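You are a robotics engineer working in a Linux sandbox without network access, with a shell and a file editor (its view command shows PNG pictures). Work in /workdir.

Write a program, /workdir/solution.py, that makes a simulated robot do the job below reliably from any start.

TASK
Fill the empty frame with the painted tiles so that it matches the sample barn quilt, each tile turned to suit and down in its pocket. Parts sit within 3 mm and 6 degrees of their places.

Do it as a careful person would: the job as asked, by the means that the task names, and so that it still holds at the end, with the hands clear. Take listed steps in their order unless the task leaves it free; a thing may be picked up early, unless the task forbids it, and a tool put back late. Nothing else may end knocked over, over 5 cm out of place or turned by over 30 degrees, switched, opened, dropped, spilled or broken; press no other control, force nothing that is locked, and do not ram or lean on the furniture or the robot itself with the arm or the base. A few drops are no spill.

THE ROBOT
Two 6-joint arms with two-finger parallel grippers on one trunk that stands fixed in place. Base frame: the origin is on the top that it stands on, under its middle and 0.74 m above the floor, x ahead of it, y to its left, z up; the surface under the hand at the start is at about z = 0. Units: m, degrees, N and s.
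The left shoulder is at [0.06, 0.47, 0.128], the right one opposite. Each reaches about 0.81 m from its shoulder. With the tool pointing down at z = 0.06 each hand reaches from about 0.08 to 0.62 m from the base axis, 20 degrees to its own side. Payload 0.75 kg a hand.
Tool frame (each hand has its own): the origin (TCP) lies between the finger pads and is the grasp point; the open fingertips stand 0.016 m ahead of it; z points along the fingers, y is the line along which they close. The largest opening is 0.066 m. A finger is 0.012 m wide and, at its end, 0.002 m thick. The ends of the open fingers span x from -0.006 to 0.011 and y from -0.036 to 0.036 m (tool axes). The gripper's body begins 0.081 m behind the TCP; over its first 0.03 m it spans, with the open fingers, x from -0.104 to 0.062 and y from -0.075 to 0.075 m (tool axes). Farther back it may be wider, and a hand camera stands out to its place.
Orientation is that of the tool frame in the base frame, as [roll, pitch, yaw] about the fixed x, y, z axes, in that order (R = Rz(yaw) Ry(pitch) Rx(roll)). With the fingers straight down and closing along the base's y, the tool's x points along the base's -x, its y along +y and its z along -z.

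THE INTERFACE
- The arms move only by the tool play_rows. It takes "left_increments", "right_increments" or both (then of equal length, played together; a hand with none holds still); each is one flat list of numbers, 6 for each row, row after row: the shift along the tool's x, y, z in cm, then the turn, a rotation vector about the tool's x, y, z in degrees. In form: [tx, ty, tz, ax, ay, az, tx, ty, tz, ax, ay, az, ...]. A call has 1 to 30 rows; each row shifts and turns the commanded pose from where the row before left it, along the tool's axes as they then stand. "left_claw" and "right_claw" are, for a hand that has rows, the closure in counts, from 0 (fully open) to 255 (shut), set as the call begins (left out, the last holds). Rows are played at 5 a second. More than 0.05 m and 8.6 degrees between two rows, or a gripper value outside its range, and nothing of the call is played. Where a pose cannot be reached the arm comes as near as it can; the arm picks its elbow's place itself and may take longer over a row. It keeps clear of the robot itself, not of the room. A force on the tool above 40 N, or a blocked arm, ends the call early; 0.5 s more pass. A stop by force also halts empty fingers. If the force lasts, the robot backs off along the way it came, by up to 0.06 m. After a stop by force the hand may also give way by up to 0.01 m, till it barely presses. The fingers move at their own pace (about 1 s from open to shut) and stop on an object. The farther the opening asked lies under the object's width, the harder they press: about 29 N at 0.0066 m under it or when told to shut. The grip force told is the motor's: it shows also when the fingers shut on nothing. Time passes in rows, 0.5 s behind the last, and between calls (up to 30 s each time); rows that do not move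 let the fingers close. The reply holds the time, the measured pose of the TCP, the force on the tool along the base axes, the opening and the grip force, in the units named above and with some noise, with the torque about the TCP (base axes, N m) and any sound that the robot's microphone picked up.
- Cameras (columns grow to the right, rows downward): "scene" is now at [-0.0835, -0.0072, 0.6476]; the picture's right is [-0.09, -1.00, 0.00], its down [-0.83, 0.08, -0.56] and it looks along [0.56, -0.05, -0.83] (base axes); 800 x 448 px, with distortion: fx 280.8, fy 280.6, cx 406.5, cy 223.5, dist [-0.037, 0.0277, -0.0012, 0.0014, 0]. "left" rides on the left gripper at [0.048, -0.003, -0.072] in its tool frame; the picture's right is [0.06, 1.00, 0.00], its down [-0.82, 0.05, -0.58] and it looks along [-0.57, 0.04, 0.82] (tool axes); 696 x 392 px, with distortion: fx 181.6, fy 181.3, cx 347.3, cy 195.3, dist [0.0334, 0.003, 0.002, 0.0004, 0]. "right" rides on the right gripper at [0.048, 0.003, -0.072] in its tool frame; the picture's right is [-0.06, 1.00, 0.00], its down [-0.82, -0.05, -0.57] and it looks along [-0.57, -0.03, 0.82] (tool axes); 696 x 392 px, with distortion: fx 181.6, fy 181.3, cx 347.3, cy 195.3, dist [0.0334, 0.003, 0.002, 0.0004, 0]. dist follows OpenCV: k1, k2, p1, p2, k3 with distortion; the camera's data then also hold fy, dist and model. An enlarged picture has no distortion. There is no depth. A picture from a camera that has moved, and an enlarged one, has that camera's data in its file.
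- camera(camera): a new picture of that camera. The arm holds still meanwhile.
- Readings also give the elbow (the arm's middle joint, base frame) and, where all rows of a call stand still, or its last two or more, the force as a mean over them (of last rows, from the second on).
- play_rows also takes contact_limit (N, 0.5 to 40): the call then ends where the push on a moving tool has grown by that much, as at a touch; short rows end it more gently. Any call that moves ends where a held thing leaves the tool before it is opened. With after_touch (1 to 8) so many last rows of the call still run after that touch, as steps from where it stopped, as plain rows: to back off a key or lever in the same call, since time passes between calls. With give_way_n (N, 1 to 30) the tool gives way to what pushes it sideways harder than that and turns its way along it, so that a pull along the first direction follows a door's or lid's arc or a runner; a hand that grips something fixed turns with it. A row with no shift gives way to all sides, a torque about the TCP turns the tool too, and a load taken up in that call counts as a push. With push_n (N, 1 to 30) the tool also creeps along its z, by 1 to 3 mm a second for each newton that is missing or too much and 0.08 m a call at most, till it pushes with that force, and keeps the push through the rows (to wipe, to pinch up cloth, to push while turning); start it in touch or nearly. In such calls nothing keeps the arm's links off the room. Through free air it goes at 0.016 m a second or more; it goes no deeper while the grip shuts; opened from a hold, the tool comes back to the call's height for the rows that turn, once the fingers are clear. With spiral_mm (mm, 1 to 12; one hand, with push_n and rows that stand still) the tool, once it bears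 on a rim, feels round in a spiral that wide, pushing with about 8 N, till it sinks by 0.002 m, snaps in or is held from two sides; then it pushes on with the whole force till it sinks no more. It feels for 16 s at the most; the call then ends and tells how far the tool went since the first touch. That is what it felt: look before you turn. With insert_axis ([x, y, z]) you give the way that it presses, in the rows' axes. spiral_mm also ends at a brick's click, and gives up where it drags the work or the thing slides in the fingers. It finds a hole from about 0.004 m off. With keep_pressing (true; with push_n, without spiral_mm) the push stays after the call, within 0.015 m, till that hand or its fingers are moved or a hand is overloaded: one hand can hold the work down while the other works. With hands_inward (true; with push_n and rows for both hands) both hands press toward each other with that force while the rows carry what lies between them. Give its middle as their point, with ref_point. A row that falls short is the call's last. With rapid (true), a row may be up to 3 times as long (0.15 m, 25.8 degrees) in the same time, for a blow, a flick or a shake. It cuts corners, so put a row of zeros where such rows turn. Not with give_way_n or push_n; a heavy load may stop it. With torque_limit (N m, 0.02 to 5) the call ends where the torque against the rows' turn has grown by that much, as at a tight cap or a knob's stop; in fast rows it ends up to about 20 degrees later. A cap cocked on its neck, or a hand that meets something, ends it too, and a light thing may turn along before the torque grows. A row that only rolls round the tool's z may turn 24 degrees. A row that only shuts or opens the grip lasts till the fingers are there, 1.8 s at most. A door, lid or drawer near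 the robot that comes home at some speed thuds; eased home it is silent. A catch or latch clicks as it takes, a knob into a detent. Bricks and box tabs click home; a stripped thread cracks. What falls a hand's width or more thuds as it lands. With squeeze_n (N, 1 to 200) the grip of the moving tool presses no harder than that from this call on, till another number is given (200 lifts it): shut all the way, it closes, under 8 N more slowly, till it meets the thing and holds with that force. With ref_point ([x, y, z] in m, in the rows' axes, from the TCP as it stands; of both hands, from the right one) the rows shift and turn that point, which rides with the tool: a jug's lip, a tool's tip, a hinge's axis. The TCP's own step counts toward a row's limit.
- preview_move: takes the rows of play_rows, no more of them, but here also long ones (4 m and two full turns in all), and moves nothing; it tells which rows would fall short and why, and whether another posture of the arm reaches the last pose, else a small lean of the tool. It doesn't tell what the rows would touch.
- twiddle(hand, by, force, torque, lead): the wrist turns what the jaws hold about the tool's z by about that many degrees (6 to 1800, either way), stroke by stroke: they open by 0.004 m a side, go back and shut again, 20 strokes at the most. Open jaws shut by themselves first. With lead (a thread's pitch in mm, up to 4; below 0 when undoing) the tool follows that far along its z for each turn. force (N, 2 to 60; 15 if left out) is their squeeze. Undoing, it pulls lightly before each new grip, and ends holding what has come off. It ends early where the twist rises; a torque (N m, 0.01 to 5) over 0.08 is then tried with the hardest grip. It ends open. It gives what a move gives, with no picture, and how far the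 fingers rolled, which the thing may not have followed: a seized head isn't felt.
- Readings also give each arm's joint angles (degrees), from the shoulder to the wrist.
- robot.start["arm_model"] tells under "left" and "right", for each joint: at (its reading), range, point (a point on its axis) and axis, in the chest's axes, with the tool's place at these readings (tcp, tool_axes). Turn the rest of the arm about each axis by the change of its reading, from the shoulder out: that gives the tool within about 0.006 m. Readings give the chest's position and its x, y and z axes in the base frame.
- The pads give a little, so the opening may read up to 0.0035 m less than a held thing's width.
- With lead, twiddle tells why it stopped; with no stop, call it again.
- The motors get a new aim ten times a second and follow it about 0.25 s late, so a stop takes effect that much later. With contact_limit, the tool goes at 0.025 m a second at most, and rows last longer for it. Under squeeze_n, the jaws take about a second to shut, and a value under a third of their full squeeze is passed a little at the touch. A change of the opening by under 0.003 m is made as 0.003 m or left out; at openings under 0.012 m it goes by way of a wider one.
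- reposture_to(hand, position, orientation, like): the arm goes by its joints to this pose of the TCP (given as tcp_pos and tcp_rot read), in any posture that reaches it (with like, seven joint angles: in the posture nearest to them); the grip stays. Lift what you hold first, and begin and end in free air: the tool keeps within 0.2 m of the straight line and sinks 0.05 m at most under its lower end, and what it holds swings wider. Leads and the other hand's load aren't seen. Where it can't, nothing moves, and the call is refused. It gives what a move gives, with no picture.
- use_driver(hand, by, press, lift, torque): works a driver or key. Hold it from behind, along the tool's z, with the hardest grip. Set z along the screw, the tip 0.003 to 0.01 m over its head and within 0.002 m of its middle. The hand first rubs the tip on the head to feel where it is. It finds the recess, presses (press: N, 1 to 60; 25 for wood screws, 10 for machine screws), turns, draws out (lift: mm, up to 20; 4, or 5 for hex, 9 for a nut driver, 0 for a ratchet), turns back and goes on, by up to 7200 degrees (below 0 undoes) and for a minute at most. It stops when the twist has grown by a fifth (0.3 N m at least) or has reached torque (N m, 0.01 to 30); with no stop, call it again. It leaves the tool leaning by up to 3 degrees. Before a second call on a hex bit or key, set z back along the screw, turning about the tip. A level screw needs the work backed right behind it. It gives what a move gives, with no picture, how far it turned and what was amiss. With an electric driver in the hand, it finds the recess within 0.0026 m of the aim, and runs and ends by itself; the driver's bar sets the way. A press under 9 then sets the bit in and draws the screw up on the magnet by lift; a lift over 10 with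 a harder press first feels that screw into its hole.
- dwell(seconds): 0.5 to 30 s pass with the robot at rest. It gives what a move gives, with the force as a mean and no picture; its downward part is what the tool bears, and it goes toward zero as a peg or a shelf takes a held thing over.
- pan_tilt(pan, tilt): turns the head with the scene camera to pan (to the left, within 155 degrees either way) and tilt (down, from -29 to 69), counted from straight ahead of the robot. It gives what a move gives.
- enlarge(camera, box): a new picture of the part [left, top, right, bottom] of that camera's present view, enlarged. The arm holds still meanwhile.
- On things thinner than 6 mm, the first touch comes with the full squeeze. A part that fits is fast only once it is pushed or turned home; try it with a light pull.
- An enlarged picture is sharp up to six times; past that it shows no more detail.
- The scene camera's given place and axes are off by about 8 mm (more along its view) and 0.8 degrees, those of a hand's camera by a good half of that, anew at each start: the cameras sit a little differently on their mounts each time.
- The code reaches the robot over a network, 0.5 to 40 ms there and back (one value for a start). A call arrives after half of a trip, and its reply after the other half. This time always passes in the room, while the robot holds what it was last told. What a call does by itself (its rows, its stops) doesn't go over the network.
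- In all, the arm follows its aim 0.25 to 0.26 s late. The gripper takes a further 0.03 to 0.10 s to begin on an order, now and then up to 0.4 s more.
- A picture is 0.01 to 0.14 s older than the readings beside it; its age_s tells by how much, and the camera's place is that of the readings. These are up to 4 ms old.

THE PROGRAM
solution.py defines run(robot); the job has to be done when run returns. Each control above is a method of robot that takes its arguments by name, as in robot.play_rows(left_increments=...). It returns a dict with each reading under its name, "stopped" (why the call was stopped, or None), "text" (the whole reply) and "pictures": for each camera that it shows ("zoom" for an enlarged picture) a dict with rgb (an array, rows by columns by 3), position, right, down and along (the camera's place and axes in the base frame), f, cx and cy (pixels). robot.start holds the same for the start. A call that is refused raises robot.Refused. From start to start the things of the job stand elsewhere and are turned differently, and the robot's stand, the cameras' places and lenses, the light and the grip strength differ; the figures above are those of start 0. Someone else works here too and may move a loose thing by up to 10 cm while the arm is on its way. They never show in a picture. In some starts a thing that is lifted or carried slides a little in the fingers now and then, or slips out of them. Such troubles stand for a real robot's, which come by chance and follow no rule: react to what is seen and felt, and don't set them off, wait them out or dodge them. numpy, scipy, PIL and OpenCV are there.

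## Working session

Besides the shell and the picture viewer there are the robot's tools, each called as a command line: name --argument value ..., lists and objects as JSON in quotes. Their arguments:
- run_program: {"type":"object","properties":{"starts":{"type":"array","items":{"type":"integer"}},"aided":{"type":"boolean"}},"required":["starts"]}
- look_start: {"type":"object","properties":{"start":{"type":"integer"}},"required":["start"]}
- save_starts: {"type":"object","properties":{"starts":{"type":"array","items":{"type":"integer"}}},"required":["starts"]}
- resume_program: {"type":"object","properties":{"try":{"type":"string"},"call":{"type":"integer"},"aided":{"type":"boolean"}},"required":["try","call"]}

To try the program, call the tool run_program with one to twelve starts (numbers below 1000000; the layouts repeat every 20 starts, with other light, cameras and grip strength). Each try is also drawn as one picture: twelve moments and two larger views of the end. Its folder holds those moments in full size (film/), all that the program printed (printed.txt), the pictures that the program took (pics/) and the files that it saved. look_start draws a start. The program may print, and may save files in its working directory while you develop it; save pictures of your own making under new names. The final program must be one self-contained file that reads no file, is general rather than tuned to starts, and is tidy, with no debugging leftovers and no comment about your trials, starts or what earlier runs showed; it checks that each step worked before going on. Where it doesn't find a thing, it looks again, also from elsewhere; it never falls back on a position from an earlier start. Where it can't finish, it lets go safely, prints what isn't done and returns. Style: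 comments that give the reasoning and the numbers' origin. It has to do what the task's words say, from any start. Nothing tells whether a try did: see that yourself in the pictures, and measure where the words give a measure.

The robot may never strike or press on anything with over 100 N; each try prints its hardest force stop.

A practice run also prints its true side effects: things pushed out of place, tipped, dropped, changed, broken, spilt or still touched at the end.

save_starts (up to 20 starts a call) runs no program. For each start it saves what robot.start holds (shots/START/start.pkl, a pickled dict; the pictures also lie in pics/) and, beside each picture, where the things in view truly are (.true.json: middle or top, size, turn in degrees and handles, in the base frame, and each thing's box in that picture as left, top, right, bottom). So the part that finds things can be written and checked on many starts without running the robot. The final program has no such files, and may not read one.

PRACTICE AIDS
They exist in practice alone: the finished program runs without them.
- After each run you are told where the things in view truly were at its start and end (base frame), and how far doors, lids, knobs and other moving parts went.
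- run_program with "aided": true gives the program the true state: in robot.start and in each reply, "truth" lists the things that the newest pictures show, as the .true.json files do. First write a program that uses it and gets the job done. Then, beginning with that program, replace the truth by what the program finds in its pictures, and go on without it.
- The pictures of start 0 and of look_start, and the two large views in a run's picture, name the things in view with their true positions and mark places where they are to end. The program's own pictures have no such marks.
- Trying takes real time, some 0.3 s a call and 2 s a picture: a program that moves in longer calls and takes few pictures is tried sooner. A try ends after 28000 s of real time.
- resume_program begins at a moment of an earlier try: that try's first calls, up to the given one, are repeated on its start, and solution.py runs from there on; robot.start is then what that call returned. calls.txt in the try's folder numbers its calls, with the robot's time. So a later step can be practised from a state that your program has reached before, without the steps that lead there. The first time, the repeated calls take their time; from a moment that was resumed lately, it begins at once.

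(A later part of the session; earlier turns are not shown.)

```bash
cd /workdir; cat src/d_job.py | head -430
```

```text
# ------------------------------------------------------------------- the job

GRIP_DEPTH = 6 * MM     # deeper, a finger would meet the rim or jam between two tiles
RELEASE_OPENING = 43 * MM
ENTRY_TILT = 3 * DEG    # puts one corner 2 mm under the next two
ENTRY_GAP = 2.1 * MM    # between that corner and its walls: three times the arm's scatter
LEANS = np.array([0, 10, -10, 20, -20, 30, -30]) * DEG
HAND = Block(np.eye(4), (-0.104, -0.075, -0.2), (0.075, 0.075, -0.085))     # from the fingertips
HAND_CORNERS = np.array(list(itertools.product(*zip(HAND.low, HAND.high))))
HANDOVER_COST = 5       # against about 1 for a stretched arm, a leaning hand or a tight gap
MOST_STEPS = 70         # the job takes some twenty, handovers included
MOST_SETBACKS = 8       # in a row


class Tile:
    def __init__(self, kind, placed):
        self.kind, self.pose = kind, placed


def grip_pose(side, lean):
    """The fingertips in the tile's frame: on one of its four sides, leaning
    about the line along which they close."""
    return pose(-UP * GRIP_DEPTH, UP * side * np.pi / 2) @ DOWN @ pose(turn=(0, lean, 0))


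def at_travel_height(tips):
    return shifted(tips, UP * max(0, TRAVEL_Z - tips[2, 3]))


def near_any(placed, tiles, distance=0.012):
    return any(np.linalg.norm(tile.pose[:2, 3] - placed[:2, 3]) < distance for tile in tiles)


class Job:
    def __init__(self, robot):
        self.robot = robot
        self.arms = [Arm(robot, "left"), Arm(robot, "right")]
        self.head = np.eye(4)   # how the head camera is off its stated seat
        self.overview = self.frame = self.pattern = self.sample = None
        self.loose = []
        self.seated = {}
        self.failures = []      # (place, arm, what) of attempts that did not work
        self.surveyed = False   # nothing has been touched since the last survey

    # The head camera

    def head_view(self, low, high):
        """An enlarged view of a box of the room."""
        corners = np.array(list(itertools.product(*zip(low, high))))
        pixels = self.overview.project(corners)
        size = self.overview.free.shape[::-1]
        box = np.r_[np.maximum(pixels.min(0), 0), np.minimum(pixels.max(0), size)]
        picture = self.robot.enlarge(camera="scene", box=box.astype(int).tolist())["pictures"]["zoom"]
        return View(picture, camera_pose(picture) @ self.head)

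    def find_frame_and_sample(self):
        for pan, tilt in ((0, 54), (-8, 48), (8, 60), (5, 50)):
            self.robot.pan_tilt(pan=pan, tilt=tilt)
            picture = self.robot.camera(camera="scene")["pictures"]["scene"]
            self.overview, self.head = View(picture, camera_pose(picture)), np.eye(4)
            view = self.head_view((0.14, -0.22, 0), (0.48, 0.22, 0.03))
            guess = spot_frame(view, pose((0.31, 0, FLOOR_Z)), (0.09, 0.14), np.arange(-24, 25, 3) * DEG)
            fit = fit_edges(view, guess, frame_edges, (5, 3, 2, 1, 1), guess, spread(20, 3))
            if fit.share < 0.5:
                continue
            # The frame lies level on the board, which shows how the camera is off.
            self.frame = pose((*fit.pose[:2, 3], FLOOR_Z), UP * yaw_of(fit.pose))
            self.head = inverse(view.camera) @ self.frame @ inverse(fit.pose) @ view.camera
            sample = read_sample(self.head_view((0.52, -0.26, 0), (0.72, 0.26, 0.25)))
            if sample:
                self.pattern, self.sample = sample
                return
        raise Trouble("the frame or the sample was not found")

    def seat(self, pocket, frame=None):
        """The pose of the tile that belongs in the pocket."""
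        frame = self.frame if frame is None else frame
        return frame @ pose(pocket_middle(pocket) + UP * TILE_HEIGHT, UP * self.pattern[pocket][1])

    def tiles(self):
        return self.loose + list(self.seated.values())

    def blocks(self, but=None, margin=0.0):
        return [tile_block(tile.pose, margin) for tile in self.tiles() if tile is not but]

    def missing_kinds(self):
        wanted = [kind for kind, _ in self.pattern.values()]
        known = [tile.kind for tile in self.tiles()]
        return [kind for kind in KEY_COLOURS if known.count(kind) < wanted.count(kind)]

    def add_tiles(self, view, middle, half):
        """Adds the loose tiles that the view shows in a patch round middle."""
        view.hide(apply(self.sample, (SIDES + np.roll(SIDES, 1, 0)) * 2.1 * PITCH))
        view = view.behind(self.blocks() + frame_blocks(self.frame))
        found = []
        for kind in self.missing_kinds():
            for guess in spot_tiles(view, kind, (*middle, BOARD_Z + TILE_HEIGHT), half):
                if not near_any(guess, self.tiles()):
                    fit = fit_tile(view, guess, kind, spread((10, 10, 8), 15))
                    found.append((fit.share, Tile(kind, fit.pose)))
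        for share, tile in sorted(found, key=lambda entry: -entry[0]):
            if share > 0.6 and not near_any(tile.pose, self.tiles()):
                self.loose.append(tile)

    def survey(self):
        """Checks that the seated tiles are still there and finds all the others."""
        for arm in self.arms:
            arm.park()
        self.loose = []
        if self.seated:
            middle = self.frame[:3, 3]
            view = self.head_view(middle - (0.12, 0.12, 0), middle + (0.12, 0.12, 0.03))
            for pocket, tile in list(self.seated.items()):
                clear = view.behind(self.blocks(tile) + frame_blocks(self.frame))
                fit = fit_tile(clear, tile.pose, tile.kind, spread((3, 3, 1), 5))
                off = difference(tile.pose, fit.pose)
                if fit.share < 0.6 or np.linalg.norm(off[:2]) > 2.5 * MM or np.abs(off[3:]).max() > 4 * DEG:
                    del self.seated[pocket]
                    if fit.share > 0.6:
                        self.loose.append(Tile(tile.kind, fit.pose))
        for side in (1, -1):
            if self.missing_kinds():
                self.add_tiles(self.head_view((0.07, -0.04 * side, 0), (0.62, 0.58 * side, 0.03)),
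                               (0.34, 0.28 * side), (0.27, 0.3))
        # What the head does not see, the hands look for from above.
        for arm in self.arms:
            for x, y in ((0.36, 0.46), (0.47, 0.27), (0.42, 0.08), (0.27, 0.04), (0.25, 0.24)):
                if self.missing_kinds():
                    arm.travel(pose((x, y * arm.outwards, 0.12)) @ DOWN, FULL_OPENING)
                    self.add_tiles(arm.look(WIDE_VIEW), (x, y * arm.outwards), (0.16, 0.16))
            arm.park()
        self.surveyed = True

    # Calibration

    def calibrate(self, arm):
        """Finds the fingertips in the hand's picture, then looks at the frame from all round."""
        for y, z in ((0.3, 0.16), (0.36, 0.12), (0.24, 0.2), (0.5, 0.1)):
            arm.travel(pose((0.3, y * arm.outwards, z)) @ DOWN, FULL_OPENING)
            if arm.find_fingers():
                break
        else:
            raise Trouble(f"the {arm.side} fingertips were not found")
        good = 0
        # Shift from the frame's middle towards this arm's side, height, yaw and lean.
        for x, y, z, yaw, lean in ((-0.02, 0.06, 0.15, 0, 0), (0, 0.08, 0.1, -90, -15), (0.05, 0.05, 0.08, -160, 0),
                                   (-0.05, 0.03, 0.07, 60, 12), (-0.04, 0.07, 0.06, -30, 0),
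                                   (-0.04, 0.05, 0.13, -45, 0), (0, 0.06, 0.12, -120, 0)):
            place = np.r_[self.frame[0, 3] + x, self.frame[1, 3] + y * arm.outwards, z]
            target = pose(place, UP * yaw * DEG * arm.outwards) @ DOWN @ pose(turn=(0, lean * DEG, 0))
            arm.travel(arm.drawn_in(target))
            view = arm.look()
            near = 0.05 if good == 0 else 0.018
            guess = spot_frame(view, self.frame, (near, near), yaw_of(self.frame) + np.arange(-8, 9, 2) * DEG,
                               np.arange(-2, 3) * near / 4)
            fit = fit_edges(view, guess, frame_edges, (7, 5, 3, 2, 1, 1), guess, spread(15, 4))
            if fit.share > 0.55 and fit.count > 60:
                arm.learn_errors(fit, self.frame)
                good += 1
            if good == 4:
                break
        if good < 3:
            raise Trouble(f"the {arm.side} hand's camera did not find the frame")
        arm.park()

    # Planning

    def failed(self, placed, arm, what):
        return sum(np.linalg.norm(place - placed[:2, 3]) < 0.015 and (who, did) == (arm, what)
                   for place, who, did in self.failures)

    def hand_fits(self, arm, tips):
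        """Whether the gripper's body clears the table, the easel and the arm's own foot."""
        body = Block(tips, HAND.low, HAND.high)
        easel = apply(self.sample, [(x, y, 0) for x in np.arange(-0.1, 0.12, 0.03)
                                    for y in np.arange(-0.1, 0.11, 0.04)])
        column = [(*arm.shoulder()[:2], z) for z in (0.05, 0.1, 0.15, 0.2)]
        return (apply(tips, HAND_CORNERS)[:, 2].min() > 0.042 and body.distance(easel).min() > 0.025
                and body.distance(column).min() > 0.07)

    def finger_room(self, tile, side):
        """The widest opening, up to 56 mm, at which the fingers pass the tile's neighbours."""
        foot = pose(self.sample[:3, 3] * (1, 1, 0), UP * yaw_of(self.sample))
        blocks = [tile_block(other.pose) for other in self.tiles() if other is not tile
                  and np.linalg.norm(other.pose[:3, 3] - tile.pose[:3, 3]) < 0.08]
        blocks += frame_blocks(self.frame) + [Block(foot, (-0.06, -0.115, 0), (0.1, 0.115, 0.05))]
        for opening in np.arange(56, 43, -2) * MM:
            points = np.vstack([finger_points(opening, end, *np.meshgrid((-1, 1), (0, 1), (0, GRIP_DEPTH, 0.02)))
                                .reshape(-1, 3) for end in (-1, 1)])
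            points = apply(tile.pose @ grip_pose(side, 0), points)
            if min(block.distance(points).min() for block in blocks) > 1.5 * MM:
                break
        return opening

    def pick_costs(self, arm, tile):
        """{(side, lean): cost} of the grips with which the arm can take the tile."""
        costs = {}
        if np.linalg.norm(tile.pose[:3, 3] - arm.shoulder()) > 0.75:
            return costs
        for side in range(4):
            tightness = (56 * MM - self.finger_room(tile, side)) / (6 * MM)
            for lean in LEANS:
                tips = tile.pose @ grip_pose(side, lean)
                cost = max(arm.strain(tips), arm.strain(at_travel_height(tips)))
                if cost < np.inf and tilt_of(tips) < 40 * DEG and self.hand_fits(arm, tips):
                    costs[side, lean] = (cost + tightness ** 2 + (lean / (20 * DEG)) ** 2
                                         + 2 * self.failed(tile.pose, arm, ("pick", side)))
        return costs

    def place_costs(self, arm, pocket):
        """{(side, lean): cost} of the grips with which the arm can fill the pocket."""
        costs = {}
        seat = self.seat(pocket)
        for side, lean in itertools.product(range(4), LEANS[:5]):
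            tips = self.entry(pocket, self.frame, ENTRY_GAP, 0) @ grip_pose(side, lean)
            cost = max(arm.strain(tips), arm.strain(at_travel_height(tips)))
            if cost < np.inf:
                beside = sum(near_any(shifted(seat, end * PITCH * tips[:3, 1]), self.seated.values())
                             for end in (-1, 1))
                costs[side, lean] = (cost + 0.5 * beside + (lean / (10 * DEG)) ** 2
                                     + 2 * self.failed(seat, arm, "insert"))
        return costs

    def best_way(self, picks, places):
        """(cost, arm, grip, direct): straight into the pocket, or else to be handed over."""
        ways = [(np.inf, None, None, False)]
        easiest = min([cost for arm in self.arms for cost in places[arm].values()], default=0)
        for arm in self.arms:
            for grip, cost in picks[arm].items():
                ways.append((cost + places[arm].get(grip, np.inf), arm, grip, True))
                ways.append((cost + HANDOVER_COST + easiest, arm, grip, False))
        return min(ways, key=lambda way: way[0])

    def plan(self):
        """The next pocket, its tile, and the best way to take it there.

        Pockets are filled row by row, so that one finger always has a free
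        side. Tiles are shared out so that few have to change hands.
        """
        empty = [pocket for pocket in POCKETS if pocket not in self.seated]
        for pocket in empty:
            kind = self.pattern[pocket][0]
            tiles = [tile for tile in self.loose if tile.kind == kind]
            pockets = [p for p in empty if self.pattern[p][0] == kind]
            picks = [{arm: self.pick_costs(arm, tile) for arm in self.arms} for tile in tiles]
            places = [{arm: self.place_costs(arm, p) for arm in self.arms} for p in pockets]
            # When tiles are short, the earlier pockets get them.
            costs = np.array([[min(self.best_way(a, b)[0] + 20 * k, 1000) for k, b in enumerate(places)]
                              for a in picks]).reshape(len(tiles), len(pockets))
            for t, p in zip(*linear_sum_assignment(costs)):
                if pockets[p] == pocket and costs[t, p] < 1000:
                    return pocket, tiles[t], self.best_way(picks[t], places[p])
        raise Trouble("no tile in reach for the empty pockets")

    def take_turn(self, arm):
        """Only one arm at a time works over the board."""
        for other in self.arms:
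            if other is not arm:
                other.park()

    # Taking and carrying

    def refind(self, arm, tile, search):
        """Measures a loose tile with the hand's camera."""
        view = arm.look().behind(self.blocks(tile) + frame_blocks(self.frame))
        guesses = [tile.pose]
        if search:
            for guess in spot_tiles(view, tile.kind, tile.pose[:3, 3], (0.025, 0.025)):
                turn = UP * wrapped(yaw_of(guess) - yaw_of(tile.pose))
                guesses.insert(0, pose(guess[:3, 3], pose(turn=turn)[:3, :3] @ tile.pose[:3, :3]))
        best = Fit(tile.pose, 0.0, 0, None)
        for guess in guesses:
            best = max(best, fit_tile(view, guess, tile.kind, spread(10, 12)), key=lambda fit: fit.share)
            if best.share > 0.85:
                break
        if best.share < 0.65 or abs(wrapped(yaw_of(best.pose) - yaw_of(tile.pose))) > 20 * DEG:
            raise Trouble(f"the {tile.kind} tile is not where it was")
        tile.pose = best.pose

    def pick(self, arm, tile, grip):
        """Looks from above, again from close by, and takes the tile."""
        hold = grip_pose(*grip)
        self.take_turn(arm)
        self.failures.append((tile.pose[:2, 3], arm, ("pick", grip[0])))
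        opening = self.finger_room(tile, grip[0])
        arm.travel(at_travel_height(tile.pose @ pose(UP * 0.03) @ hold if tile.pose[2, 3] > 0.04
                                    else tile.pose @ hold), opening)
        self.refind(arm, tile, search=True)
        arm.move((tile.pose @ pose(UP * (GRIP_DEPTH + 9 * MM)) @ hold, 7 * MM))
        self.refind(arm, tile, search=False)
        self.surveyed = False
        if opening < 50 * MM:
            arm.place(tile.pose @ pose(UP * (GRIP_DEPTH + 3 * MM)) @ hold, 2 * MM, 0.6 * MM)
        arm.move((tile.pose @ pose(UP * 0.5 * MM) @ hold, 3 * MM), fine=True)
        for _ in range(2):
            if (inverse(tile.pose) @ arm.tips())[2, 3] > 1.3 * MM - GRIP_DEPTH:
                arm.move((tile.pose @ hold, 1 * MM), fine=True, touching=True)
        if (inverse(tile.pose) @ arm.tips())[2, 3] > 2.5 * MM - GRIP_DEPTH:
            raise Trouble("the fingers did not get down beside the tile")
        slip = difference(inverse(hold), inverse(arm.tips()) @ tile.pose)
        # Closing centres the tile and squares it with the pads.
        arm.tile, arm.held = tile, inverse(hold) @ pose(slip[:3] * (1 - np.abs(hold[:3, 1]).round()))
        self.loose.remove(tile)
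        arm.set_opening(0)
        if not arm.grips():
            raise Trouble("the fingers did not close on the tile's sides")
        self.failures.pop()

    def measure_held(self, arm, view):
        """Measures the held tile, which may have slid or tipped between the pads."""
        tips = arm.tips()
        across = np.abs(arm.held[1, :3]).round()
        sigma = np.r_[5 * MM - 4.3 * MM * across, 1.5 * DEG + 8 * DEG * across]
        fit = fit_tile(view, tips @ arm.held, arm.tile.kind, sigma)
        for slide in (8 * MM, -8 * MM, 15 * MM, -15 * MM):
            if fit.share < 0.75:
                other = fit_tile(view, tips @ pose((slide, 0, 0)) @ arm.held, arm.tile.kind, 2 * sigma)
                fit = max(fit, other, key=lambda f: f.share)
        if fit.share < 0.6 or not arm.grips():
            raise Trouble("the tile does not sit in the fingers")
        arm.held = inverse(tips) @ fit.pose

    def let_go(self, arm, opening):
        arm.set_opening(opening)
        arm.tile = None
        here = arm.tips()
        arm.move((here @ pose(-UP * 8 * MM), 3 * MM), (arm.drawn_in(shifted(here, UP * 0.028), 0), 7 * MM),
                 touching=True)

    def set_down(self, arm):
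        """Lays the held tile on the table before the board, where both arms reach."""
        tile = arm.tile
        spots = [pose((self.frame[0, 3] - 0.172, y, TILE_HEIGHT))
                 for y in sorted(np.arange(-4, 5) * 0.03, key=lambda y: abs(y - 0.01 * arm.outwards))]
        spot = max(spots, key=lambda spot: min([0.07] + [np.linalg.norm(spot[:2, 3] - other.pose[:2, 3])
                                                         for other in self.loose]))
        options = [spot @ pose(turn=UP * yaw) for yaw in np.arange(0, 360, 15) * DEG]
        spot = min(options, key=lambda option: arm.strain(shifted(option, UP * 0.06) @ inverse(arm.held))
                   + 0.1 * abs(wrapped(yaw_of(option @ inverse(arm.held) @ DOWN))))
        arm.travel(shifted(spot, UP * 0.012) @ inverse(arm.held))
        with contextlib.suppress(Trouble):      # it has to be put down even so
            self.measure_held(arm, arm.look())
        # The table is known by the hand's staying behind its aim.
        for depth in (5, 10, 15):
            arm.move((shifted(spot, -UP * depth * MM) @ inverse(arm.held), 2.5 * MM), fine=True, touching=True)
            if (arm.tips() @ arm.held)[2, 3] > spot[2, 3] - (depth - 3) * MM:
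                break
        tile.pose = arm.tips() @ arm.held
        arm.play([arm.joints + arm.band(arm.joints)[0]])
        self.loose.append(tile)
        self.let_go(arm, 52 * MM)

    # Seating

    def measure_frame(self, view, tile_pose):
        """The frame as the arm's model places it near this pose."""
        clear = view.behind(self.blocks(margin=1.5 * MM) + [tile_block(tile_pose, 1.5 * MM)])
        return fit_edges(clear, self.frame, frame_edges, (3, 2, 1, 0.7), self.frame, spread(1.0, 0.35))

    def entry(self, pocket, frame, gap, height):
        """The tile tipped towards one corner, which stands gap off its two walls
        and height over the floor. That corner points to a rim if there is one,
        else away from the neighbours that are already in."""
        low = np.array([1 if pocket[0] == 0 else -1, 1 if pocket[1] == 0 else -1, 0])
        corner = pocket_middle(pocket) + low * (HALF_POCKET - gap) + UP * height
        return (frame @ pose(corner, ENTRY_TILT * np.cross(UP, low))
                @ pose(UP * TILE_HEIGHT - low * HALF_TILE, UP * self.pattern[pocket][1]))

    def insert(self, arm, pocket):
        """Lowers one corner into the pocket, slides it to the walls, and goes down."""
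        tile, frame = arm.tile, self.frame

        def tips_at(gap, height):
            return self.entry(pocket, frame, gap, height) @ inverse(arm.held)

        over = TILE_HEIGHT + 10 * MM
        self.failures.append((self.seat(pocket)[:2, 3], arm, "insert"))
        arm.travel(tips_at(ENTRY_GAP, over))
        for attempt in range(3):
            view = arm.look()
            self.measure_held(arm, view)
            fit = self.measure_frame(view, arm.tips() @ arm.held)
            in_hand = inverse(arm.tips()) @ fit.pose
            if fit.count > 25:
                arm.learn_errors(fit, self.frame)
            frame = arm.tips() @ in_hand
            arm.place(tips_at(ENTRY_GAP, TILE_HEIGHT + 3 * MM), 3 * MM, 1.2 * MM)
            arm.place(tips_at(ENTRY_GAP, RIM_HEIGHT + 2 * MM), 2.5 * MM, 0.9 * MM)
            # The tipped tile meets the dividers with its low corner 6 mm up. The
            # aim goes beyond the walls by twice the arm's scatter, more on a retry.
            beyond = -(1.3 + 0.6 * attempt) * MM
            arm.move((tips_at(ENTRY_GAP, 4.7 * MM), 2 * MM), (tips_at(beyond, 4.2 * MM), 1.2 * MM),
                     (tips_at(beyond / 2, 1.5 * MM), 1.5 * MM), (tips_at(0.5 * MM, -1.5 * MM), 2 * MM),
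                     fine=True, touching=True)
            self.measure_held(arm, arm.look().behind(self.blocks() + frame_blocks(frame)))
            heights = apply(inverse(frame), foot_corners(arm.tips() @ arm.held))[:, 2]
            if heights.max() < DIVIDER_HEIGHT - 1.5 * MM or (attempt == 2 and heights.min() < DIVIDER_HEIGHT):
                break
            arm.move((shifted(arm.tips(), UP * (over - heights.min())), 4 * MM), touching=True)
        else:
            raise Trouble("the tile does not go into its pocket")
        tile.pose = arm.tips() @ arm.held
        self.let_go(arm, RELEASE_OPENING)
        self.settle(arm, tile, pocket)
        self.failures.pop()

    def settle(self, arm, tile, pocket):
        """Checks that the tile lies flat in its pocket, and rubs it home if not."""
        for attempt in range(4):
            view = arm.look()
            frame = self.measure_frame(view, tile.pose).pose
            seat = self.seat(pocket, frame)
            view = view.behind(self.blocks(tile) + frame_blocks(frame))
            fit = fit_tile(view, seat, tile.kind, spread(5, 8))
            if fit.share < 0.85:
                fit = max(fit, fit_tile(view, tile.pose, tile.kind, spread(5, 8)), key=lambda f: f.share)
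            off = difference(seat, fit.pose)
            if fit.share < 0.6 or np.abs(off[:2]).max() > 0.01 or abs(off[5]) > 15 * DEG:
                break
            # The pocket leaves 0.5 mm of play; a tile that sticks stands 3 mm high and 8 degrees askew.
            if np.abs(off[:3]).max() < 1.6 * MM and np.abs(off[3:]).max() < 3.5 * DEG:
                tile.pose = self.seat(pocket)
                self.seated[pocket] = tile
                return
            tile.pose = fit.pose
            if attempt < 3:
                self.rub_home(arm, tile, seat)
        raise Trouble("the tile does not lie flat in its pocket")
```

```bash
cd /workdir; cat src/d_job.py | tail -n +431; cat src/z_dev.py
```

```text
    def rub_home(self, arm, tile, seat):
        """Presses on the tile's high side, drags it over its pocket and circles there."""
        self.surveyed = False
        normal = tile.pose[:3, 2]
        hand = pose(turn=arm.tips()[:3, :3])
        high = -7 * MM * normal * (1, 1, 0) / max(np.linalg.norm(normal[:2]), 3 * DEG)
        touch = shifted(hand, tile.pose[:3, 3] + high)
        turn = pose(turn=UP * wrapped(yaw_of(seat) - yaw_of(tile.pose)))
        # 4 mm beyond the touch, the soft arm presses with some 4 N.
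        home = shifted(turn @ hand, seat[:3, 3] + high - UP * 3 * MM)
        circle = [(shifted(home, 2.5 * MM * np.array([np.cos(a), np.sin(a), 0])), 1.5 * MM)
                  for a in np.arange(7) * np.pi / 3]
        arm.move((shifted(touch, UP * 9 * MM), 4 * MM), opening=14 * MM)
        arm.move((shifted(touch, -UP * 3 * MM), 2.5 * MM), (home, 1.5 * MM), *circle, (home, 1.5 * MM),
                 fine=True, touching=True)
        arm.move((shifted(home, UP * 0.025), 5 * MM), touching=True)
        arm.set_opening(50 * MM)

    def inspect(self, tile, pocket):
        """Has the nearer hand settle a tile that the head saw at its own pocket."""
        above = [(arm, shifted(self.seat(pocket) @ grip_pose(side, lean), UP * 0.028))
                 for arm in self.arms for side in range(4) for lean in LEANS[:3]]
        arm, tips = min(above, key=lambda way: way[0].strain(at_travel_height(way[1])) + 10 * tilt_of(way[1]))
        self.take_turn(arm)
        self.failures.append((self.seat(pocket)[:2, 3], None, "settle"))
        self.loose.remove(tile)
        arm.travel(tips, 50 * MM)
        self.settle(arm, tile, pocket)
        self.failures.pop()

    def own_pocket(self, tile):
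        """The empty pocket in which the tile lies, if it is the right one and rightly turned."""
        for pocket in POCKETS:
            seat = self.seat(pocket)
            if (pocket not in self.seated and self.pattern[pocket][0] == tile.kind and near_any(seat, [tile], 0.01)
                    and abs(difference(seat, tile.pose)[5]) < 15 * DEG and self.failed(seat, None, "settle") < 2):
                return pocket
        return None

    # The course of the job

    def step(self):
        """Clears a stray tile off the frame, else settles one, else fills the next pocket."""
        on_frame = [tile for tile in self.loose
                    if np.abs((inverse(self.frame) @ tile.pose)[:2, 3]).max() < 2 * PITCH + 1.2 * HALF_TILE]
        strays = [tile for tile in on_frame if self.own_pocket(tile) is None]
        if strays:
            tile = max(strays, key=lambda stray: stray.pose[2, 3])
            _, arm, grip, _ = self.best_way({arm: self.pick_costs(arm, tile) for arm in self.arms},
                                            {arm: {} for arm in self.arms})
            if arm is None:
                raise Trouble("a stray tile on the frame is out of reach")
            self.pick(arm, tile, grip)
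            self.set_down(arm)
            self.survey()
        elif on_frame:
            self.inspect(on_frame[0], self.own_pocket(on_frame[0]))
        else:
            pocket, tile, (_, arm, grip, direct) = self.plan()
            self.pick(arm, tile, grip)
            if direct:
                self.insert(arm, pocket)
            else:
                self.set_down(arm)

    def free_hands(self):
        """Puts down whatever is still held and takes both arms out of the way."""
        for arm in self.arms:
            if arm.tile and not arm.grips():
                # It has slipped out, or is pinched askew at the place where it lay.
                arm.tile = None
                arm.set_opening(max(arm.gap + 6 * MM, 12 * MM))
            arm.regain_aim()
            if arm.tile:
                self.set_down(arm)
        for arm in self.arms:
            arm.park()

    def do(self):
        for arm in self.arms:
            arm.reposture(arm.parking)
        self.find_frame_and_sample()
        for arm in self.arms:
            self.calibrate(arm)
        setbacks, upset = 0, True
        for _ in range(MOST_STEPS):
            done = len(self.seated)
            try:
                if upset or (done == len(POCKETS) and not self.surveyed):
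                    self.free_hands()
                    self.survey()
                    upset = False
                if len(self.seated) == len(POCKETS):
                    return
                self.step()
            except (Trouble, self.robot.Refused) as trouble:
                print("Looking again:", trouble)
                setbacks, upset = setbacks + 1, True
            if len(self.seated) > done:
                setbacks = 0
            if setbacks == MOST_SETBACKS:
                return


def run(robot):
    job = Job(robot)
    for part in (job.do, job.free_hands):
        try:
            part()
        except (Trouble, robot.Refused) as trouble:
            print("Stopped:", trouble)
    missing = [pocket for pocket in POCKETS if pocket not in job.seated]
    print(f"Not done: pockets (row, column) {missing}." if missing else "The quilt is complete.")


# ---- development hooks (never part of the final program)
import pickle, time, traceback
_LOG = []; _OUT = []; _N = [0]; _FAULT = {}
np.set_printoptions(precision=2, suppress=True, linewidth=220)
def _say(*a):
    _OUT.append('%d ' % _N[0] + ' '.join(str(x) for x in a))
class _Rec:
    def __init__(s, robot):
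        s._r = robot; s.start = robot.start; s.Refused = robot.Refused
    def __getattr__(s, name):
        def call(**kw):
            r = getattr(s._r, name)(**kw); _N[0] += 1
            q = dict(r); q['pictures'] = {k: {a: b for a, b in p.items() if a != 'rgb'} for k, p in r['pictures'].items()}
            _LOG.append((name, kw, q))
            if r.get('stopped'): _say('STOPPED', r['stopped'])
            return r
        return call
def _d(v): return np.r_[v[:3] / MM, v[3:] / DEG].round(1)
def _wd(a, b): return _d(twist(a, b))
def _hook(owner, name, after=None, before=None):
    f = owner[name] if isinstance(owner, dict) else getattr(owner, name)
    def g(*a, **k):
        if before: before(*a, **k)
        r = f(*a, **k)
        if after: after(r, *a, **k)
        return r
    owner.__setitem__(name, g) if isinstance(owner, dict) else setattr(owner, name, g)
def _moved(r, s, *legs, **k):
    t = legs[-1][0]
    _say('  move', s.side[0], (t[:3, 3] / MM).round(0), 'err', _wd(t, s.tips()), 'el', round(s.joints[2] / DEG), 'F', _LOG[-1][2].get(s.side + '_contact_force'), 'gap', round(s.gap / MM, 1), 'fine' if k.get('fine') else '', 'T' if k.get('touching') else '')
_hook(Arm, 'move', _moved)
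_hook(Arm, 'set_opening', lambda r, s, o: _say('  claw', round(o / MM), round(s.gap / MM, 1), _LOG[-1][2][s.side + '_finger_force'], (s.tips()[:3, 3] / MM).round(1)))
_hook(Arm, 'find_fingers', lambda r, s: _say('fingers', r, s.mount[:3, 3] / MM))
_hook(Arm, 'learn_errors', before=lambda s, fit, frame: _say('  frame', s.side[0], round(fit.share, 2), fit.count, _d(difference(frame, fit.pose))))
_hook(Job, 'calibrate', lambda r, s, a: _say('cal', _d(a.errors[:6]), a.errors[6:10] / DEG, _d(a.errors[10:16]), a.errors[16:] / DEG, 'band', a.band_errors / DEG))
_hook(Job, 'survey', lambda r, s: _say('survey', len(s.seated), len(s.loose), ' '.join('%s%d,%d,%d/%d' % (t.kind[0], *(t.pose[:3, 3] / MM).round(), round(tilt_of(t.pose) / DEG)) for t in s.loose)))
_hook(Job, 'pick', before=lambda s, a, t, g: _say('PICK', a.side, t.kind, (t.pose[:3, 3] / MM).round(), 'tilt', round(tilt_of(t.pose) / DEG), g[0], round(g[1] / DEG), 't', [r for r in _LOG if 'time_s' in r[2]][-1][2]['time_s']))
_hook(Job, 'insert', before=lambda s, a, p: _say('INSERT', p, 'yaw', round(yaw_of(s.seat(p) @ inverse(a.held) @ DOWN) / DEG)))
_hook(Job, 'set_down', before=lambda s, a: _say('SETDOWN'))
_hook(Job, 'rub_home', before=lambda s, a, t, seat: _say('RUB', _d(difference(seat, t.pose))))
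_hook(Job, 'inspect', before=lambda s, t, p: _say('INSPECT', p))
_H = [None]
_hook(Job, 'measure_held', lambda r, s, a, v: _say('  held', (a.held[:3, 3] / MM).round(1), 'change', _wd(_H[0], a.held), 'feet', (apply(inverse(s.frame), foot_corners(a.tips() @ a.held))[:, 2] / MM).round(1)), lambda s, a, v: _H.__setitem__(0, a.held))
_hook(globals(), 'fit_tile', lambda r, v, g, *a, **k: (v.camera[2, 3] < .4 or a[1][2] < .002) and _say('    tile' if v.camera[2, 3] < .4 else '    headtile', round(r.share, 2), r.count, _wd(g, r.pose), 'z', round(r.pose[2, 3] / MM, 1)))
_print = print
def print(*a): _say('PRINT', *a); _print(_N[0], *a)
_run = run
def run(robot):
    t0 = time.time(); c0 = time.process_time()
    try: _run(_Rec(robot))
    except Exception: _say(traceback.format_exc()); _print(traceback.format_exc()[-600:])
    finally:
        _print('calls', _N[0], 'real', round(time.time() - t0), 'cpu', round(time.process_time() - c0), *['%s %d' % (k, sum(k in l for l in _OUT)) for k in ('INSERT', 'SETDOWN', 'RUB', 'INSPECT', 'survey')])
        if type(robot).__name__ != 'Replay':
            pickle.dump((robot.start, _LOG), open('log.pkl', 'wb')); open('trace.txt', 'w').write('\n'.join(_OUT) + '\n')
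```

```bash
cd /workdir; cat src/b_vision.py
```

```text
# -------------------------------------------------------------------- vision

# Hue (middle, half width, degrees) and least saturation of the key colours,
# wide enough for lit tops, shaded sides and the cameras' colour casts.
KEY_COLOURS = {"red": (-1, 13, 0.5), "teal": (172, 25, 0.28),
               "blue": (224, 22, 0.3), "pink": (316, 32, 0.08)}
CELL = 2 * MM               # grain of the rectified pictures used for searching
SAMPLE_SLOPE = 72 * DEG     # of the easel, from the level


def camera_pose(picture):
    u, _, v = np.linalg.svd(np.column_stack(
        [picture["right"], picture["down"], picture["along"]]))
    return pose(picture["position"], u @ v)


class Block:
    """A box between two corners in its own frame: an obstacle to sight or hand."""

    def __init__(self, placed, low, high):
        self.into = inverse(placed)
        self.low, self.high = np.array(low, float), np.array(high, float)

    def crossed(self, eye, points):
        eye = apply(self.into, eye)
        rays = apply(self.into, points) - eye + 1e-12
        first, second = (self.low - eye) / rays, (self.high - eye) / rays
        enters, leaves = np.minimum(first, second).max(-1), np.maximum(first, second).min(-1)
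        return (enters < leaves) & (enters < 1) & (leaves > 0)

    def distance(self, points):
        """Negative inside."""
        local = apply(self.into, points)
        out = np.maximum(self.low - local, local - self.high)
        return np.linalg.norm(np.maximum(out, 0), axis=-1) + np.minimum(out.max(-1), 0)


def tile_block(tile, margin=0.0):
    half = HALF_TILE + margin
    return Block(tile, (-half, -half, -TILE_HEIGHT - margin), (half, half, 0))


def frame_blocks(frame):
    """The frame as a slab up to the dividers' tops, and its four rims."""
    return [Block(frame, (-HALF_FRAME, -HALF_FRAME, -FLOOR_Z), (HALF_FRAME, HALF_FRAME, DIVIDER_HEIGHT))] + [
        Block(frame @ pose(turn=UP * k * np.pi / 2), (1.5 * PITCH + HALF_POCKET, -HALF_FRAME, -FLOOR_Z),
              (HALF_FRAME, HALF_FRAME, RIM_HEIGHT)) for k in range(4)]


class View:
    """An undistorted picture with the best known pose of its camera."""

    def __init__(self, picture, camera):
        self.camera = camera
        self.f = picture["f"]
        self.centre = np.array([picture["cx"], picture["cy"]])
        self.rgb = cv2.GaussianBlur(picture["rgb"].astype(np.float32), (0, 0), 0.7)
        self.free = np.ones(self.rgb.shape[:2], np.float32)
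        self.free[:3] = self.free[-3:] = self.free[:, :3] = self.free[:, -3:] = 0
        self.blocks = []

    def behind(self, blocks):
        """The same view, told that these blocks stand in the way."""
        other = copy.copy(self)
        other.blocks = self.blocks + list(blocks)
        return other

    def project(self, points):
        local = apply(inverse(self.camera), points)
        return self.f * local[..., :2] / np.maximum(local[..., 2:], MM) + self.centre

    def pixels_per_metre(self, points):
        return self.f / np.maximum(apply(inverse(self.camera), points)[..., 2], MM)

    @staticmethod
    def sample(image, pixels):
        """The image at an (n, m, 2) array of pixels; zero outside."""
        return cv2.remap(image, pixels.astype(np.float32), None, cv2.INTER_LINEAR)

    def sees(self, points):
        seen = self.sample(self.free, self.project(points)[None])[0] > 0.99
        for block in self.blocks:
            seen &= ~block.crossed(self.camera[:3, 3], points)
        return seen

    def hide(self, points, margin=3):
        """Marks what lies behind the convex hull of the points as unseen."""
        hull = cv2.convexHull(np.clip(self.project(points), -2e4, 2e4).astype(np.int32))
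        cv2.fillConvexPoly(self.free, hull, 0)
        cv2.polylines(self.free, [hull], True, 0, 2 * margin)

    def rectify(self, plane, half):
        """Colours and visibility on a patch of a plane, and the patch's points."""
        x, y = np.meshgrid(*[np.arange(-h, h + CELL / 2, CELL) for h in half])
        points = np.dstack([x, y, 0 * x])
        pixels = self.project(apply(plane, points))
        blur = 0.3 * CELL * self.pixels_per_metre(plane[:3, 3])
        smooth = cv2.GaussianBlur(self.rgb, (0, 0), float(np.clip(blur, 0.3, 3)))
        return self.sample(smooth, pixels), self.sample(self.free, pixels) > 0.5, points


def key_paint(rgb, kind):
    """How much each pixel looks like the key colour of that kind, 0 to 1."""
    hue, saturation, value = cv2.split(cv2.cvtColor(rgb / np.float32(255), cv2.COLOR_RGB2HSV))
    middle, width, least = KEY_COLOURS[kind]
    off = np.abs((hue - middle + 180) % 360 - 180)
    return (ramp(off, 1.15 * width, 0.85 * width) * ramp(value, 0.12, 0.2)
            * ramp(saturation, 0.8 * least, 1.2 * least))


def light_paint(rgb, kind):
    """Grows with the yellowness (pink tiles) or whiteness (others) of a colour."""
    if kind == "pink":
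        return np.maximum(rgb[..., :2].min(-1) - rgb[..., 2], 0)
    return rgb.min(-1)


def turned_grid(half, yaw):
    """Coordinates of a template's cells in a frame turned by yaw."""
    count = int(half / CELL)
    x, y = np.meshgrid(*[np.arange(-count, count + 1) * CELL] * 2)
    return x * np.cos(yaw) + y * np.sin(yaw), y * np.cos(yaw) - x * np.sin(yaw)


def correlate(image, weights):
    return cv2.filter2D(image.astype(np.float32), -1, weights.astype(np.float32),
                        borderType=cv2.BORDER_CONSTANT)


def tile_scores(rgb, seen, kind, yaws, lone=True):
    """For each yaw, a map of how well a tile's top fits there (1 is perfect)."""
    key = key_paint(rgb, kind) * seen
    # The light half is told from table and board by being the lightest thing near.
    light = light_paint(rgb, kind)
    lightest = cv2.dilate(cv2.blur(light, (3, 3)), np.ones((25, 25)))
    light = ramp(light / np.maximum(lightest, 60), 0.65, 0.85) * seen * (1 - key)
    maps = []
    for yaw in yaws:
        x, y = turned_grid(0.036, yaw)
        size = np.maximum(abs(x), abs(y))
        first = (size < HALF_TILE) & (x + y > MM)
        second = (size < HALF_TILE) & (x + y < -MM)
        ring = (size > HALF_TILE + MM) & (size < HALF_TILE + 6 * MM) & lone
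        area = first.sum() + second.sum()
        maps.append(correlate(key, (first - 1.0 * second - 0.25 * ring) / area)
                    + correlate(light, (second - 1.0 * first - 0.5 * ring) / area))
    return np.array(maps)


def spot_tiles(view, kind, middle, half, least=0.45):
    """Rough poses of the tiles of one kind whose tops lie about level with middle."""
    plane = pose(middle)
    rgb, seen, points = view.rectify(plane, np.add(half, 0.03))
    yaws = np.arange(0, 360, 12) * DEG
    scores = tile_scores(rgb, seen, kind, yaws)
    best = scores.max(0) * np.all(np.abs(points[..., :2]) <= half, axis=-1)
    found = []
    while best.max() > least:
        at = np.unravel_index(best.argmax(), best.shape)
        tile = plane @ pose(points[at], UP * yaws[scores[:, at[0], at[1]].argmax()])
        if painted_as(view, tile, kind):
            found.append(tile)
        best[np.linalg.norm(points - points[at], axis=-1) < 0.025] = 0
    return found


def spot_frame(view, middle, half, yaws, heights=(0,)):
    """Rough pose of the empty frame: light pockets within dark bars."""
    best = (-np.inf, None)
    for height in heights:
        plane = shifted(middle, UP * (height + DIVIDER_HEIGHT))
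        rgb, seen, points = view.rectify(plane, np.add(half, 0.12))
        level = np.log(rgb[..., 1] + 10) * seen
        around = cv2.blur(level, (21, 21)) / (cv2.blur(seen * 1.0, (21, 21)) + 1e-6)
        contrast = np.clip(level - around, -0.5, 0.3) * seen
        near = np.all(np.abs(points[..., :2]) <= half, axis=-1)
        for yaw in yaws:
            x, y = turned_grid(0.145, yaw)
            size = np.maximum(abs(x), abs(y))
            to_bar = np.minimum(*[abs((v + PITCH / 2) % PITCH - PITCH / 2) for v in (x, y)])
            dark = (size < HALF_FRAME) & ((size > 2 * PITCH - MM) | (to_bar < 2.5 * MM))
            light = (size < 2 * PITCH) & (to_bar > 5 * MM)
            score = correlate(contrast, light / light.sum() - dark / dark.sum()) * near
            at = np.unravel_index(score.argmax(), score.shape)
            if score[at] > best[0]:
                best = score[at], plane @ pose(points[at] - UP * DIVIDER_HEIGHT, UP * yaw)
    return best[1]


class Fit:
    """A fitted pose, the share of the expected edges that were met, and the
    information (inverse covariance) that the picture gave about it."""

    def __init__(self, fitted, share, count, information):
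        self.pose, self.share, self.count, self.information = fitted, share, count, information


def locate_edges(view, placed, points, along, inward, reach, rate):
    """Searches across model edges for their place in the picture.

    rate(inside, outside, index) says how much a pair of colours looks like the
    edge. Returns the indices met, their pixels, the normals, and how many
    points were in view.
    """
    world = apply(placed, points)
    pixels = view.project(world)
    tangent = unit(view.project(apply(placed, points + along * MM)) - pixels + 1e-9)
    normal = tangent[:, ::-1] * [1, -1]
    towards = view.project(apply(placed, points + inward * MM)) - pixels
    normal *= np.where((towards * normal).sum(1) > 0, -1, 1)[:, None]
    index = np.flatnonzero(view.sees(world))
    if len(index) == 0:
        return index, pixels[index], normal[index], 0
    pixels, tangent, normal = pixels[index], tangent[index], normal[index]
    limit = np.maximum(reach * view.pixels_per_metre(world[index]), 1.5)
    steps = np.arange(-np.ceil(limit.max()) - 3, np.ceil(limit.max()) + 3.1, 0.5)
    lines = pixels[:, None] + normal[:, None] * steps[:, None]
    colours = sum(view.sample(view.rgb, lines + k * tangent[:, None]) for k in (-1, 0, 1)) / 3
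    # Colours are compared 1.5 px to either side, just beyond the blur of an edge.
    inside, outside, steps = colours[:, :-6], colours[:, 6:], steps[3:-3]
    change = np.linalg.norm(colours[:, 4:-2] - colours[:, 2:-4], axis=-1)
    peak = (change >= np.roll(change, 1, 1)) & (change > np.roll(change, -1, 1))
    peak &= (np.abs(steps) <= limit[:, None]) & (view.sample(view.free, lines)[:, 3:-3] > 0.99)
    score = rate(inside, outside, index) * peak * (1 - 0.3 * (steps / limit[:, None]) ** 2)
    at = np.clip(score.argmax(1), 1, len(steps) - 2)
    row = np.arange(len(index))
    before, top, after = (change[row, at + k] for k in (-1, 0, 1))
    offset = steps[at] + 0.25 * np.clip((before - after) / (before - 2 * top + after - 1e-6), -1, 1)
    met = score[row, at] > 0.2
    return index[met], (pixels + normal * offset[:, None])[met], normal[met], len(index)


def fit_edges(view, start, edges, reaches, prior, sigma):
    """Moves a pose till the model's edges lie on those of the picture.

    edges(view, pose) gives the model's visible edge points and their rating;
    the search narrows from reach to reach (mm). The pose is held to prior
    with standard deviations sigma, along its own axes.
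    """
    current, share, count, information = start, 0.0, 0, np.zeros((6, 6))
    for reach in reaches:
        points, along, inward, rate = edges(view, current)
        index, pixels, normal, expected = locate_edges(
            view, current, points, along, inward, reach * MM, rate)
        if len(index) < 8:
            return Fit(current, 0.0, 0, np.zeros((6, 6)))
        points = points[index]
        for _ in range(4):
            local = inverse(view.camera) @ current
            x, y, z = apply(local, points).T
            error = ((view.project(apply(current, points)) - pixels) * normal).sum(1)
            slope = np.column_stack([normal, -(normal[:, 0] * x + normal[:, 1] * y) / z])
            slope = (slope * (view.f / z)[:, None]) @ local[:3, :3]
            jacobian = np.hstack([slope, np.cross(points, slope)])
            # Cauchy weights; an edge is taken as good to a pixel, since
            # neighbouring points share most of their error.
            scale = np.maximum(0.3 * reach * MM * view.f / z, 0.5)
            weight = 1 / (1 + (error / scale) ** 2)
            information = (jacobian.T * weight) @ jacobian
            pull = (jacobian.T * weight) @ error + difference(prior, current) / sigma ** 2
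            current = stepped(current, -np.linalg.solve(information + np.diag(sigma ** -2.0), pull))
        count = int(np.sum(np.abs(error) < np.maximum(0.35 * MM * view.f / z, 0.8)))
        share = count / expected
    return Fit(current, share, count, information)


def foot_corners(tile):
    return apply(tile, (SIDES + np.roll(SIDES, 1, 0)) * HALF_TILE - UP * TILE_HEIGHT)


def face_colour(view, tile, points):
    world = apply(tile, points)
    seen = view.sees(world)
    if not seen.any():
        return np.full(3, -1000.0)
    return np.median(view.sample(view.rgb, view.project(world[seen])[None])[0], axis=0)


def unlike(colours, known, shade):
    """Distance of colours from a known one whose brightness may be off by the factor shade."""
    gain = np.clip((colours * known).sum(-1) / ((known ** 2).sum(-1) + 1), 1 / shade, shade)
    return np.linalg.norm(colours - gain[..., None] * known, axis=-1)


HALF_TOP = np.array([[3, 3, 0], [13, -7, 0], [-7, 13, 0], [13, 3, 0], [3, 13, 0],
                     [13, 13, 0], [8, 8, 0], [8, -1, 0], [-1, 8, 0]]) * MM


def tile_edges(view, tile):
    """The edges of a tile that face the camera, each known by the colour within."""
    eye = apply(inverse(tile), view.camera[:3, 3])
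    marks = np.linspace(-0.85, 0.85, 10)[:, None]
    key, light = [(face_colour(view, tile, half), half.mean(0)) for half in (HALF_TOP, -HALF_TOP)]
    lines = [(marks * [HALF_TILE, -HALF_TILE, 0], unit(SIDES[0] - SIDES[1]), SIDES[0], *key)]
    for out, along, top in zip(SIDES, np.roll(SIDES, 1, 0), (key, key, light, light)):
        edge = (out + marks * along) * HALF_TILE
        lines.append((edge, along, -out, *top))
        # A side face counts once it is seen at more than a grazing 5 degrees.
        if unit(eye - out * HALF_TILE) @ out > 0.09:
            waist = edge - UP * TILE_HEIGHT / 2
            side = face_colour(view, tile, waist[2:-2]), waist.mean(0)
            lines.append((edge - UP * TILE_HEIGHT, along, UP, *side))
            for end in (along, -along):
                upright = (out + end) * HALF_TILE + (marks[1::3] - 1) * UP * TILE_HEIGHT / 2
                lines.append((upright, UP, -end, *side))
    points, along, inward, colours, middles = (
        np.vstack([np.broadcast_to(line[k], line[0].shape) for line in lines]) for k in range(5))
    # The hand's shadow often lies across a face, so its shades close to the edge
    # count as well as its middle one, and each may be a little lighter or darker.
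    shades = [colours]
    for part in (0.1, 0.3):
        close = apply(tile, points + part * (middles - points))
        shade = view.sample(view.rgb, view.project(close)[None])[0]
        same_paint = np.minimum(unlike(shade, colours, 3), unlike(colours, shade, 3)) < 15 + 30 * part
        shades.append(np.where((same_paint & view.sees(close))[:, None], shade, colours))

    def rate(inside, outside, index):
        strange = np.min([unlike(inside, shade[index, None], 1.2) for shade in shades], axis=0)
        step = np.linalg.norm(outside - inside, axis=-1)
        return ramp(step, 4, 30) / (1 + (strange / (15 + 0.25 * step)) ** 4)

    return points, along, inward, rate


def painted_as(view, tile, kind):
    """Whether the two halves of the top have the colours of that kind."""
    key, light = (face_colour(view, tile, sign * HALF_TOP) for sign in (1, -1))
    paint = key_paint(np.float32([[key, light]]).clip(0), kind)[0]
    lighter = light_paint(light, kind) > light_paint(key, kind) + 25
    return paint[0] > 0.4 and paint[1] < 0.4 and lighter


def fit_tile(view, guess, kind, sigma):
    """The tile near guess. Unless the first fit is all but perfect, fits from
    tilted and shifted starts compete with it."""
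    ways = [np.array([np.cos(a), np.sin(a), 0]) for a in np.arange(6) * np.pi / 3]
    steps = [np.zeros(6)] + [np.r_[way * 2.5 * MM, 0, 0, 0] for way in ways[::2]] + [
        np.r_[0, 0, 0, way * 18 * DEG] for way in ways]
    best = Fit(guess, 0.0, 0, None)
    for step in steps:
        start = stepped(guess, np.clip(step, -1.5 * sigma, 1.5 * sigma))
        fit = fit_edges(view, start, tile_edges, (5, 3.5, 2.5, 1.5, 1), guess, sigma)
        if fit.share > best.share and fit.count >= 22 and painted_as(view, fit.pose, kind):
            best = fit
        if best.share > 0.95:
            break
    return best


def frame_lines():
    """Points on the top and foot edges of the frame's walls, with the way
    along the wall, the way out of it and whether it is a top edge."""
    rows = []
    for out, along in zip(SIDES, np.roll(SIDES, 1, 0)):
        for pocket, mark in itertools.product(POCKETS, (-14, -7, 0, 7, 14)):
            foot = pocket_middle(pocket) - out * HALF_POCKET + along * mark * MM
            height = RIM_HEIGHT if foot @ out < -1.5 * PITCH else DIVIDER_HEIGHT
            rows += [(foot + UP * WALL_FOOT, along, out, False), (foot + UP * height, along, out, True)]
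        for mark in np.arange(-96, 97, 6):
            rows.append((out * HALF_FRAME + along * mark * MM + UP * RIM_HEIGHT, along, out, True))
    return [np.array(column) for column in zip(*rows)]


FRAME_LINES = frame_lines()


def frame_edges(view, frame):
    """The outline of the frame's dark walls against what lies behind them."""
    points, along, out, top = FRAME_LINES
    facing = ((apply(inverse(frame), view.camera[:3, 3]) - points) * out).sum(1) > 0
    outline = facing != top

    def rate(inside, outside, _):
        wall, ground = inside[..., :2].mean(-1), outside[..., :2].mean(-1)
        return ramp((ground - wall) / (ground + 10), 0.05, 0.45)

    return points[outline], along[outline], -out[outline], rate


def finger_points(gap, side, x, thick, back):
    """Points of a finger in the frame of the fingertips. x runs from -1 to 1
    over its width, thick from 0 (pad) to 1 (outside), back from its tip."""
    x, thick, back = np.broadcast_arrays(x, thick, back)
    return np.stack([x * (TIP_HALF_WIDTH + WIDENING * back),
                     side * (gap / 2 + thick * THICKENING * back), -back], -1)


def finger_outline(gap):
    """The three edges of each finger's silhouette: tip, far pad edge, near back."""
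    marks = np.linspace(0.1, 1, 12)
    points, along, inward = [], [], []
    for side in (-1, 1):
        for line, within in ((finger_points(gap, side, 1.7 * marks - 0.95, 0, 0), -UP),
                             (finger_points(gap, side, -1, 0, marks * 0.018), SIDES[0]),
                             (finger_points(gap, side, 1, 1, marks * 0.012), -SIDES[0])):
            points.append(line)
            along += [unit(line[-1] - line[0])] * len(line)
            inward += [within] * len(line)
    return np.vstack(points), np.array(along), np.array(inward)


def fit_fingers(view, gap):
    """Where the fingertips are, for a view whose camera is given in their frame."""
    points, along, inward = finger_outline(gap)
    level = np.log(view.rgb.max(-1) + 15)
    # The cameras sit up to a centimetre off their stated place on the hand.
    shifts = np.array(list(itertools.product(np.arange(-14, 14.5), np.arange(-14, 14.5),
                                             np.arange(-14, 14.5, 2)))) * MM
    body = np.vstack([finger_points(gap, side, x, 0.3, np.array([2, 6, 10]) * MM)
                      for side in (-1, 1) for x in (-0.7, 0, 0.7)])
    across = unit(np.cross(along, points - view.camera[:3, 3]))
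    across *= np.sign((across * inward).sum(1))[:, None]
    within, beyond = (view.sample(level, view.project(shifts[:, None] + p))
                      for p in (np.vstack([points + across * MM, body]), points - across * MM))
    within[within == 0] = np.median(level)
    start = pose(shifts[(np.minimum(beyond, np.median(level)).mean(1) - within.mean(1)).argmax()])

    def rate(inside, outside, _):
        finger, ground = inside.max(-1), outside.max(-1)
        return ramp(ground - finger, 10, 60) * ramp(finger, 110, 70)

    return fit_edges(view, start, lambda *_: (points, along, inward, rate),
                     (2, 1, 0.5), start, spread(5, 0.3))


def read_sample(view):
    """The sample as {pocket: (kind, yaw)} and the pose of its face, or None.

    The sample leans on an easel behind the board. Upright planes at several
    distances are tried; the right one shows sixteen tiles at the frame's pitch.
    """
    yaws = np.arange(4) * np.pi / 2
    cells = np.round([pocket_middle(p)[:2] / CELL for p in POCKETS]).astype(int)
    best = (0, None, None)
    for distance, yaw in itertools.product(np.arange(0.52, 0.72, 0.02), np.array([-8, 0, 8]) * DEG):
        plane = pose((distance, 0, 0.13), UP * yaw) @ pose(turn=(0, -SAMPLE_SLOPE, 0))
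        rgb, seen, points = view.rectify(plane, (0.17, 0.26))
        scores = np.array([tile_scores(rgb, seen, kind, yaws, lone=False) for kind in KEY_COLOURS])
        scores = scores.reshape(-1, *seen.shape)
        likeliest = cv2.dilate(scores.max(0), np.ones((3, 3)))
        total = sum(np.roll(likeliest, (-dy, -dx), (0, 1)) for dx, dy in cells)
        y, x = np.unravel_index(total.argmax(), total.shape)
        if total[y, x] > best[0]:
            votes = [np.roll(scores, (2 - y - dy, 2 - x - dx), (1, 2))[:, :5, :5].max((1, 2))
                     for dx, dy in cells]
            best = total[y, x], np.array(votes), plane @ pose(points[y, x])
    _, votes, face = best
    if votes is None:
        return None
    ranked = np.sort(votes, axis=1)
    if ranked[:, -1].min() < 0.45 or (ranked[:, -1] - ranked[:, -2]).min() < 0.1:
        return None
    kinds = list(KEY_COLOURS)
    return {p: (kinds[v // 4], yaws[v % 4]) for p, v in zip(POCKETS, votes.argmax(1))}, face
```

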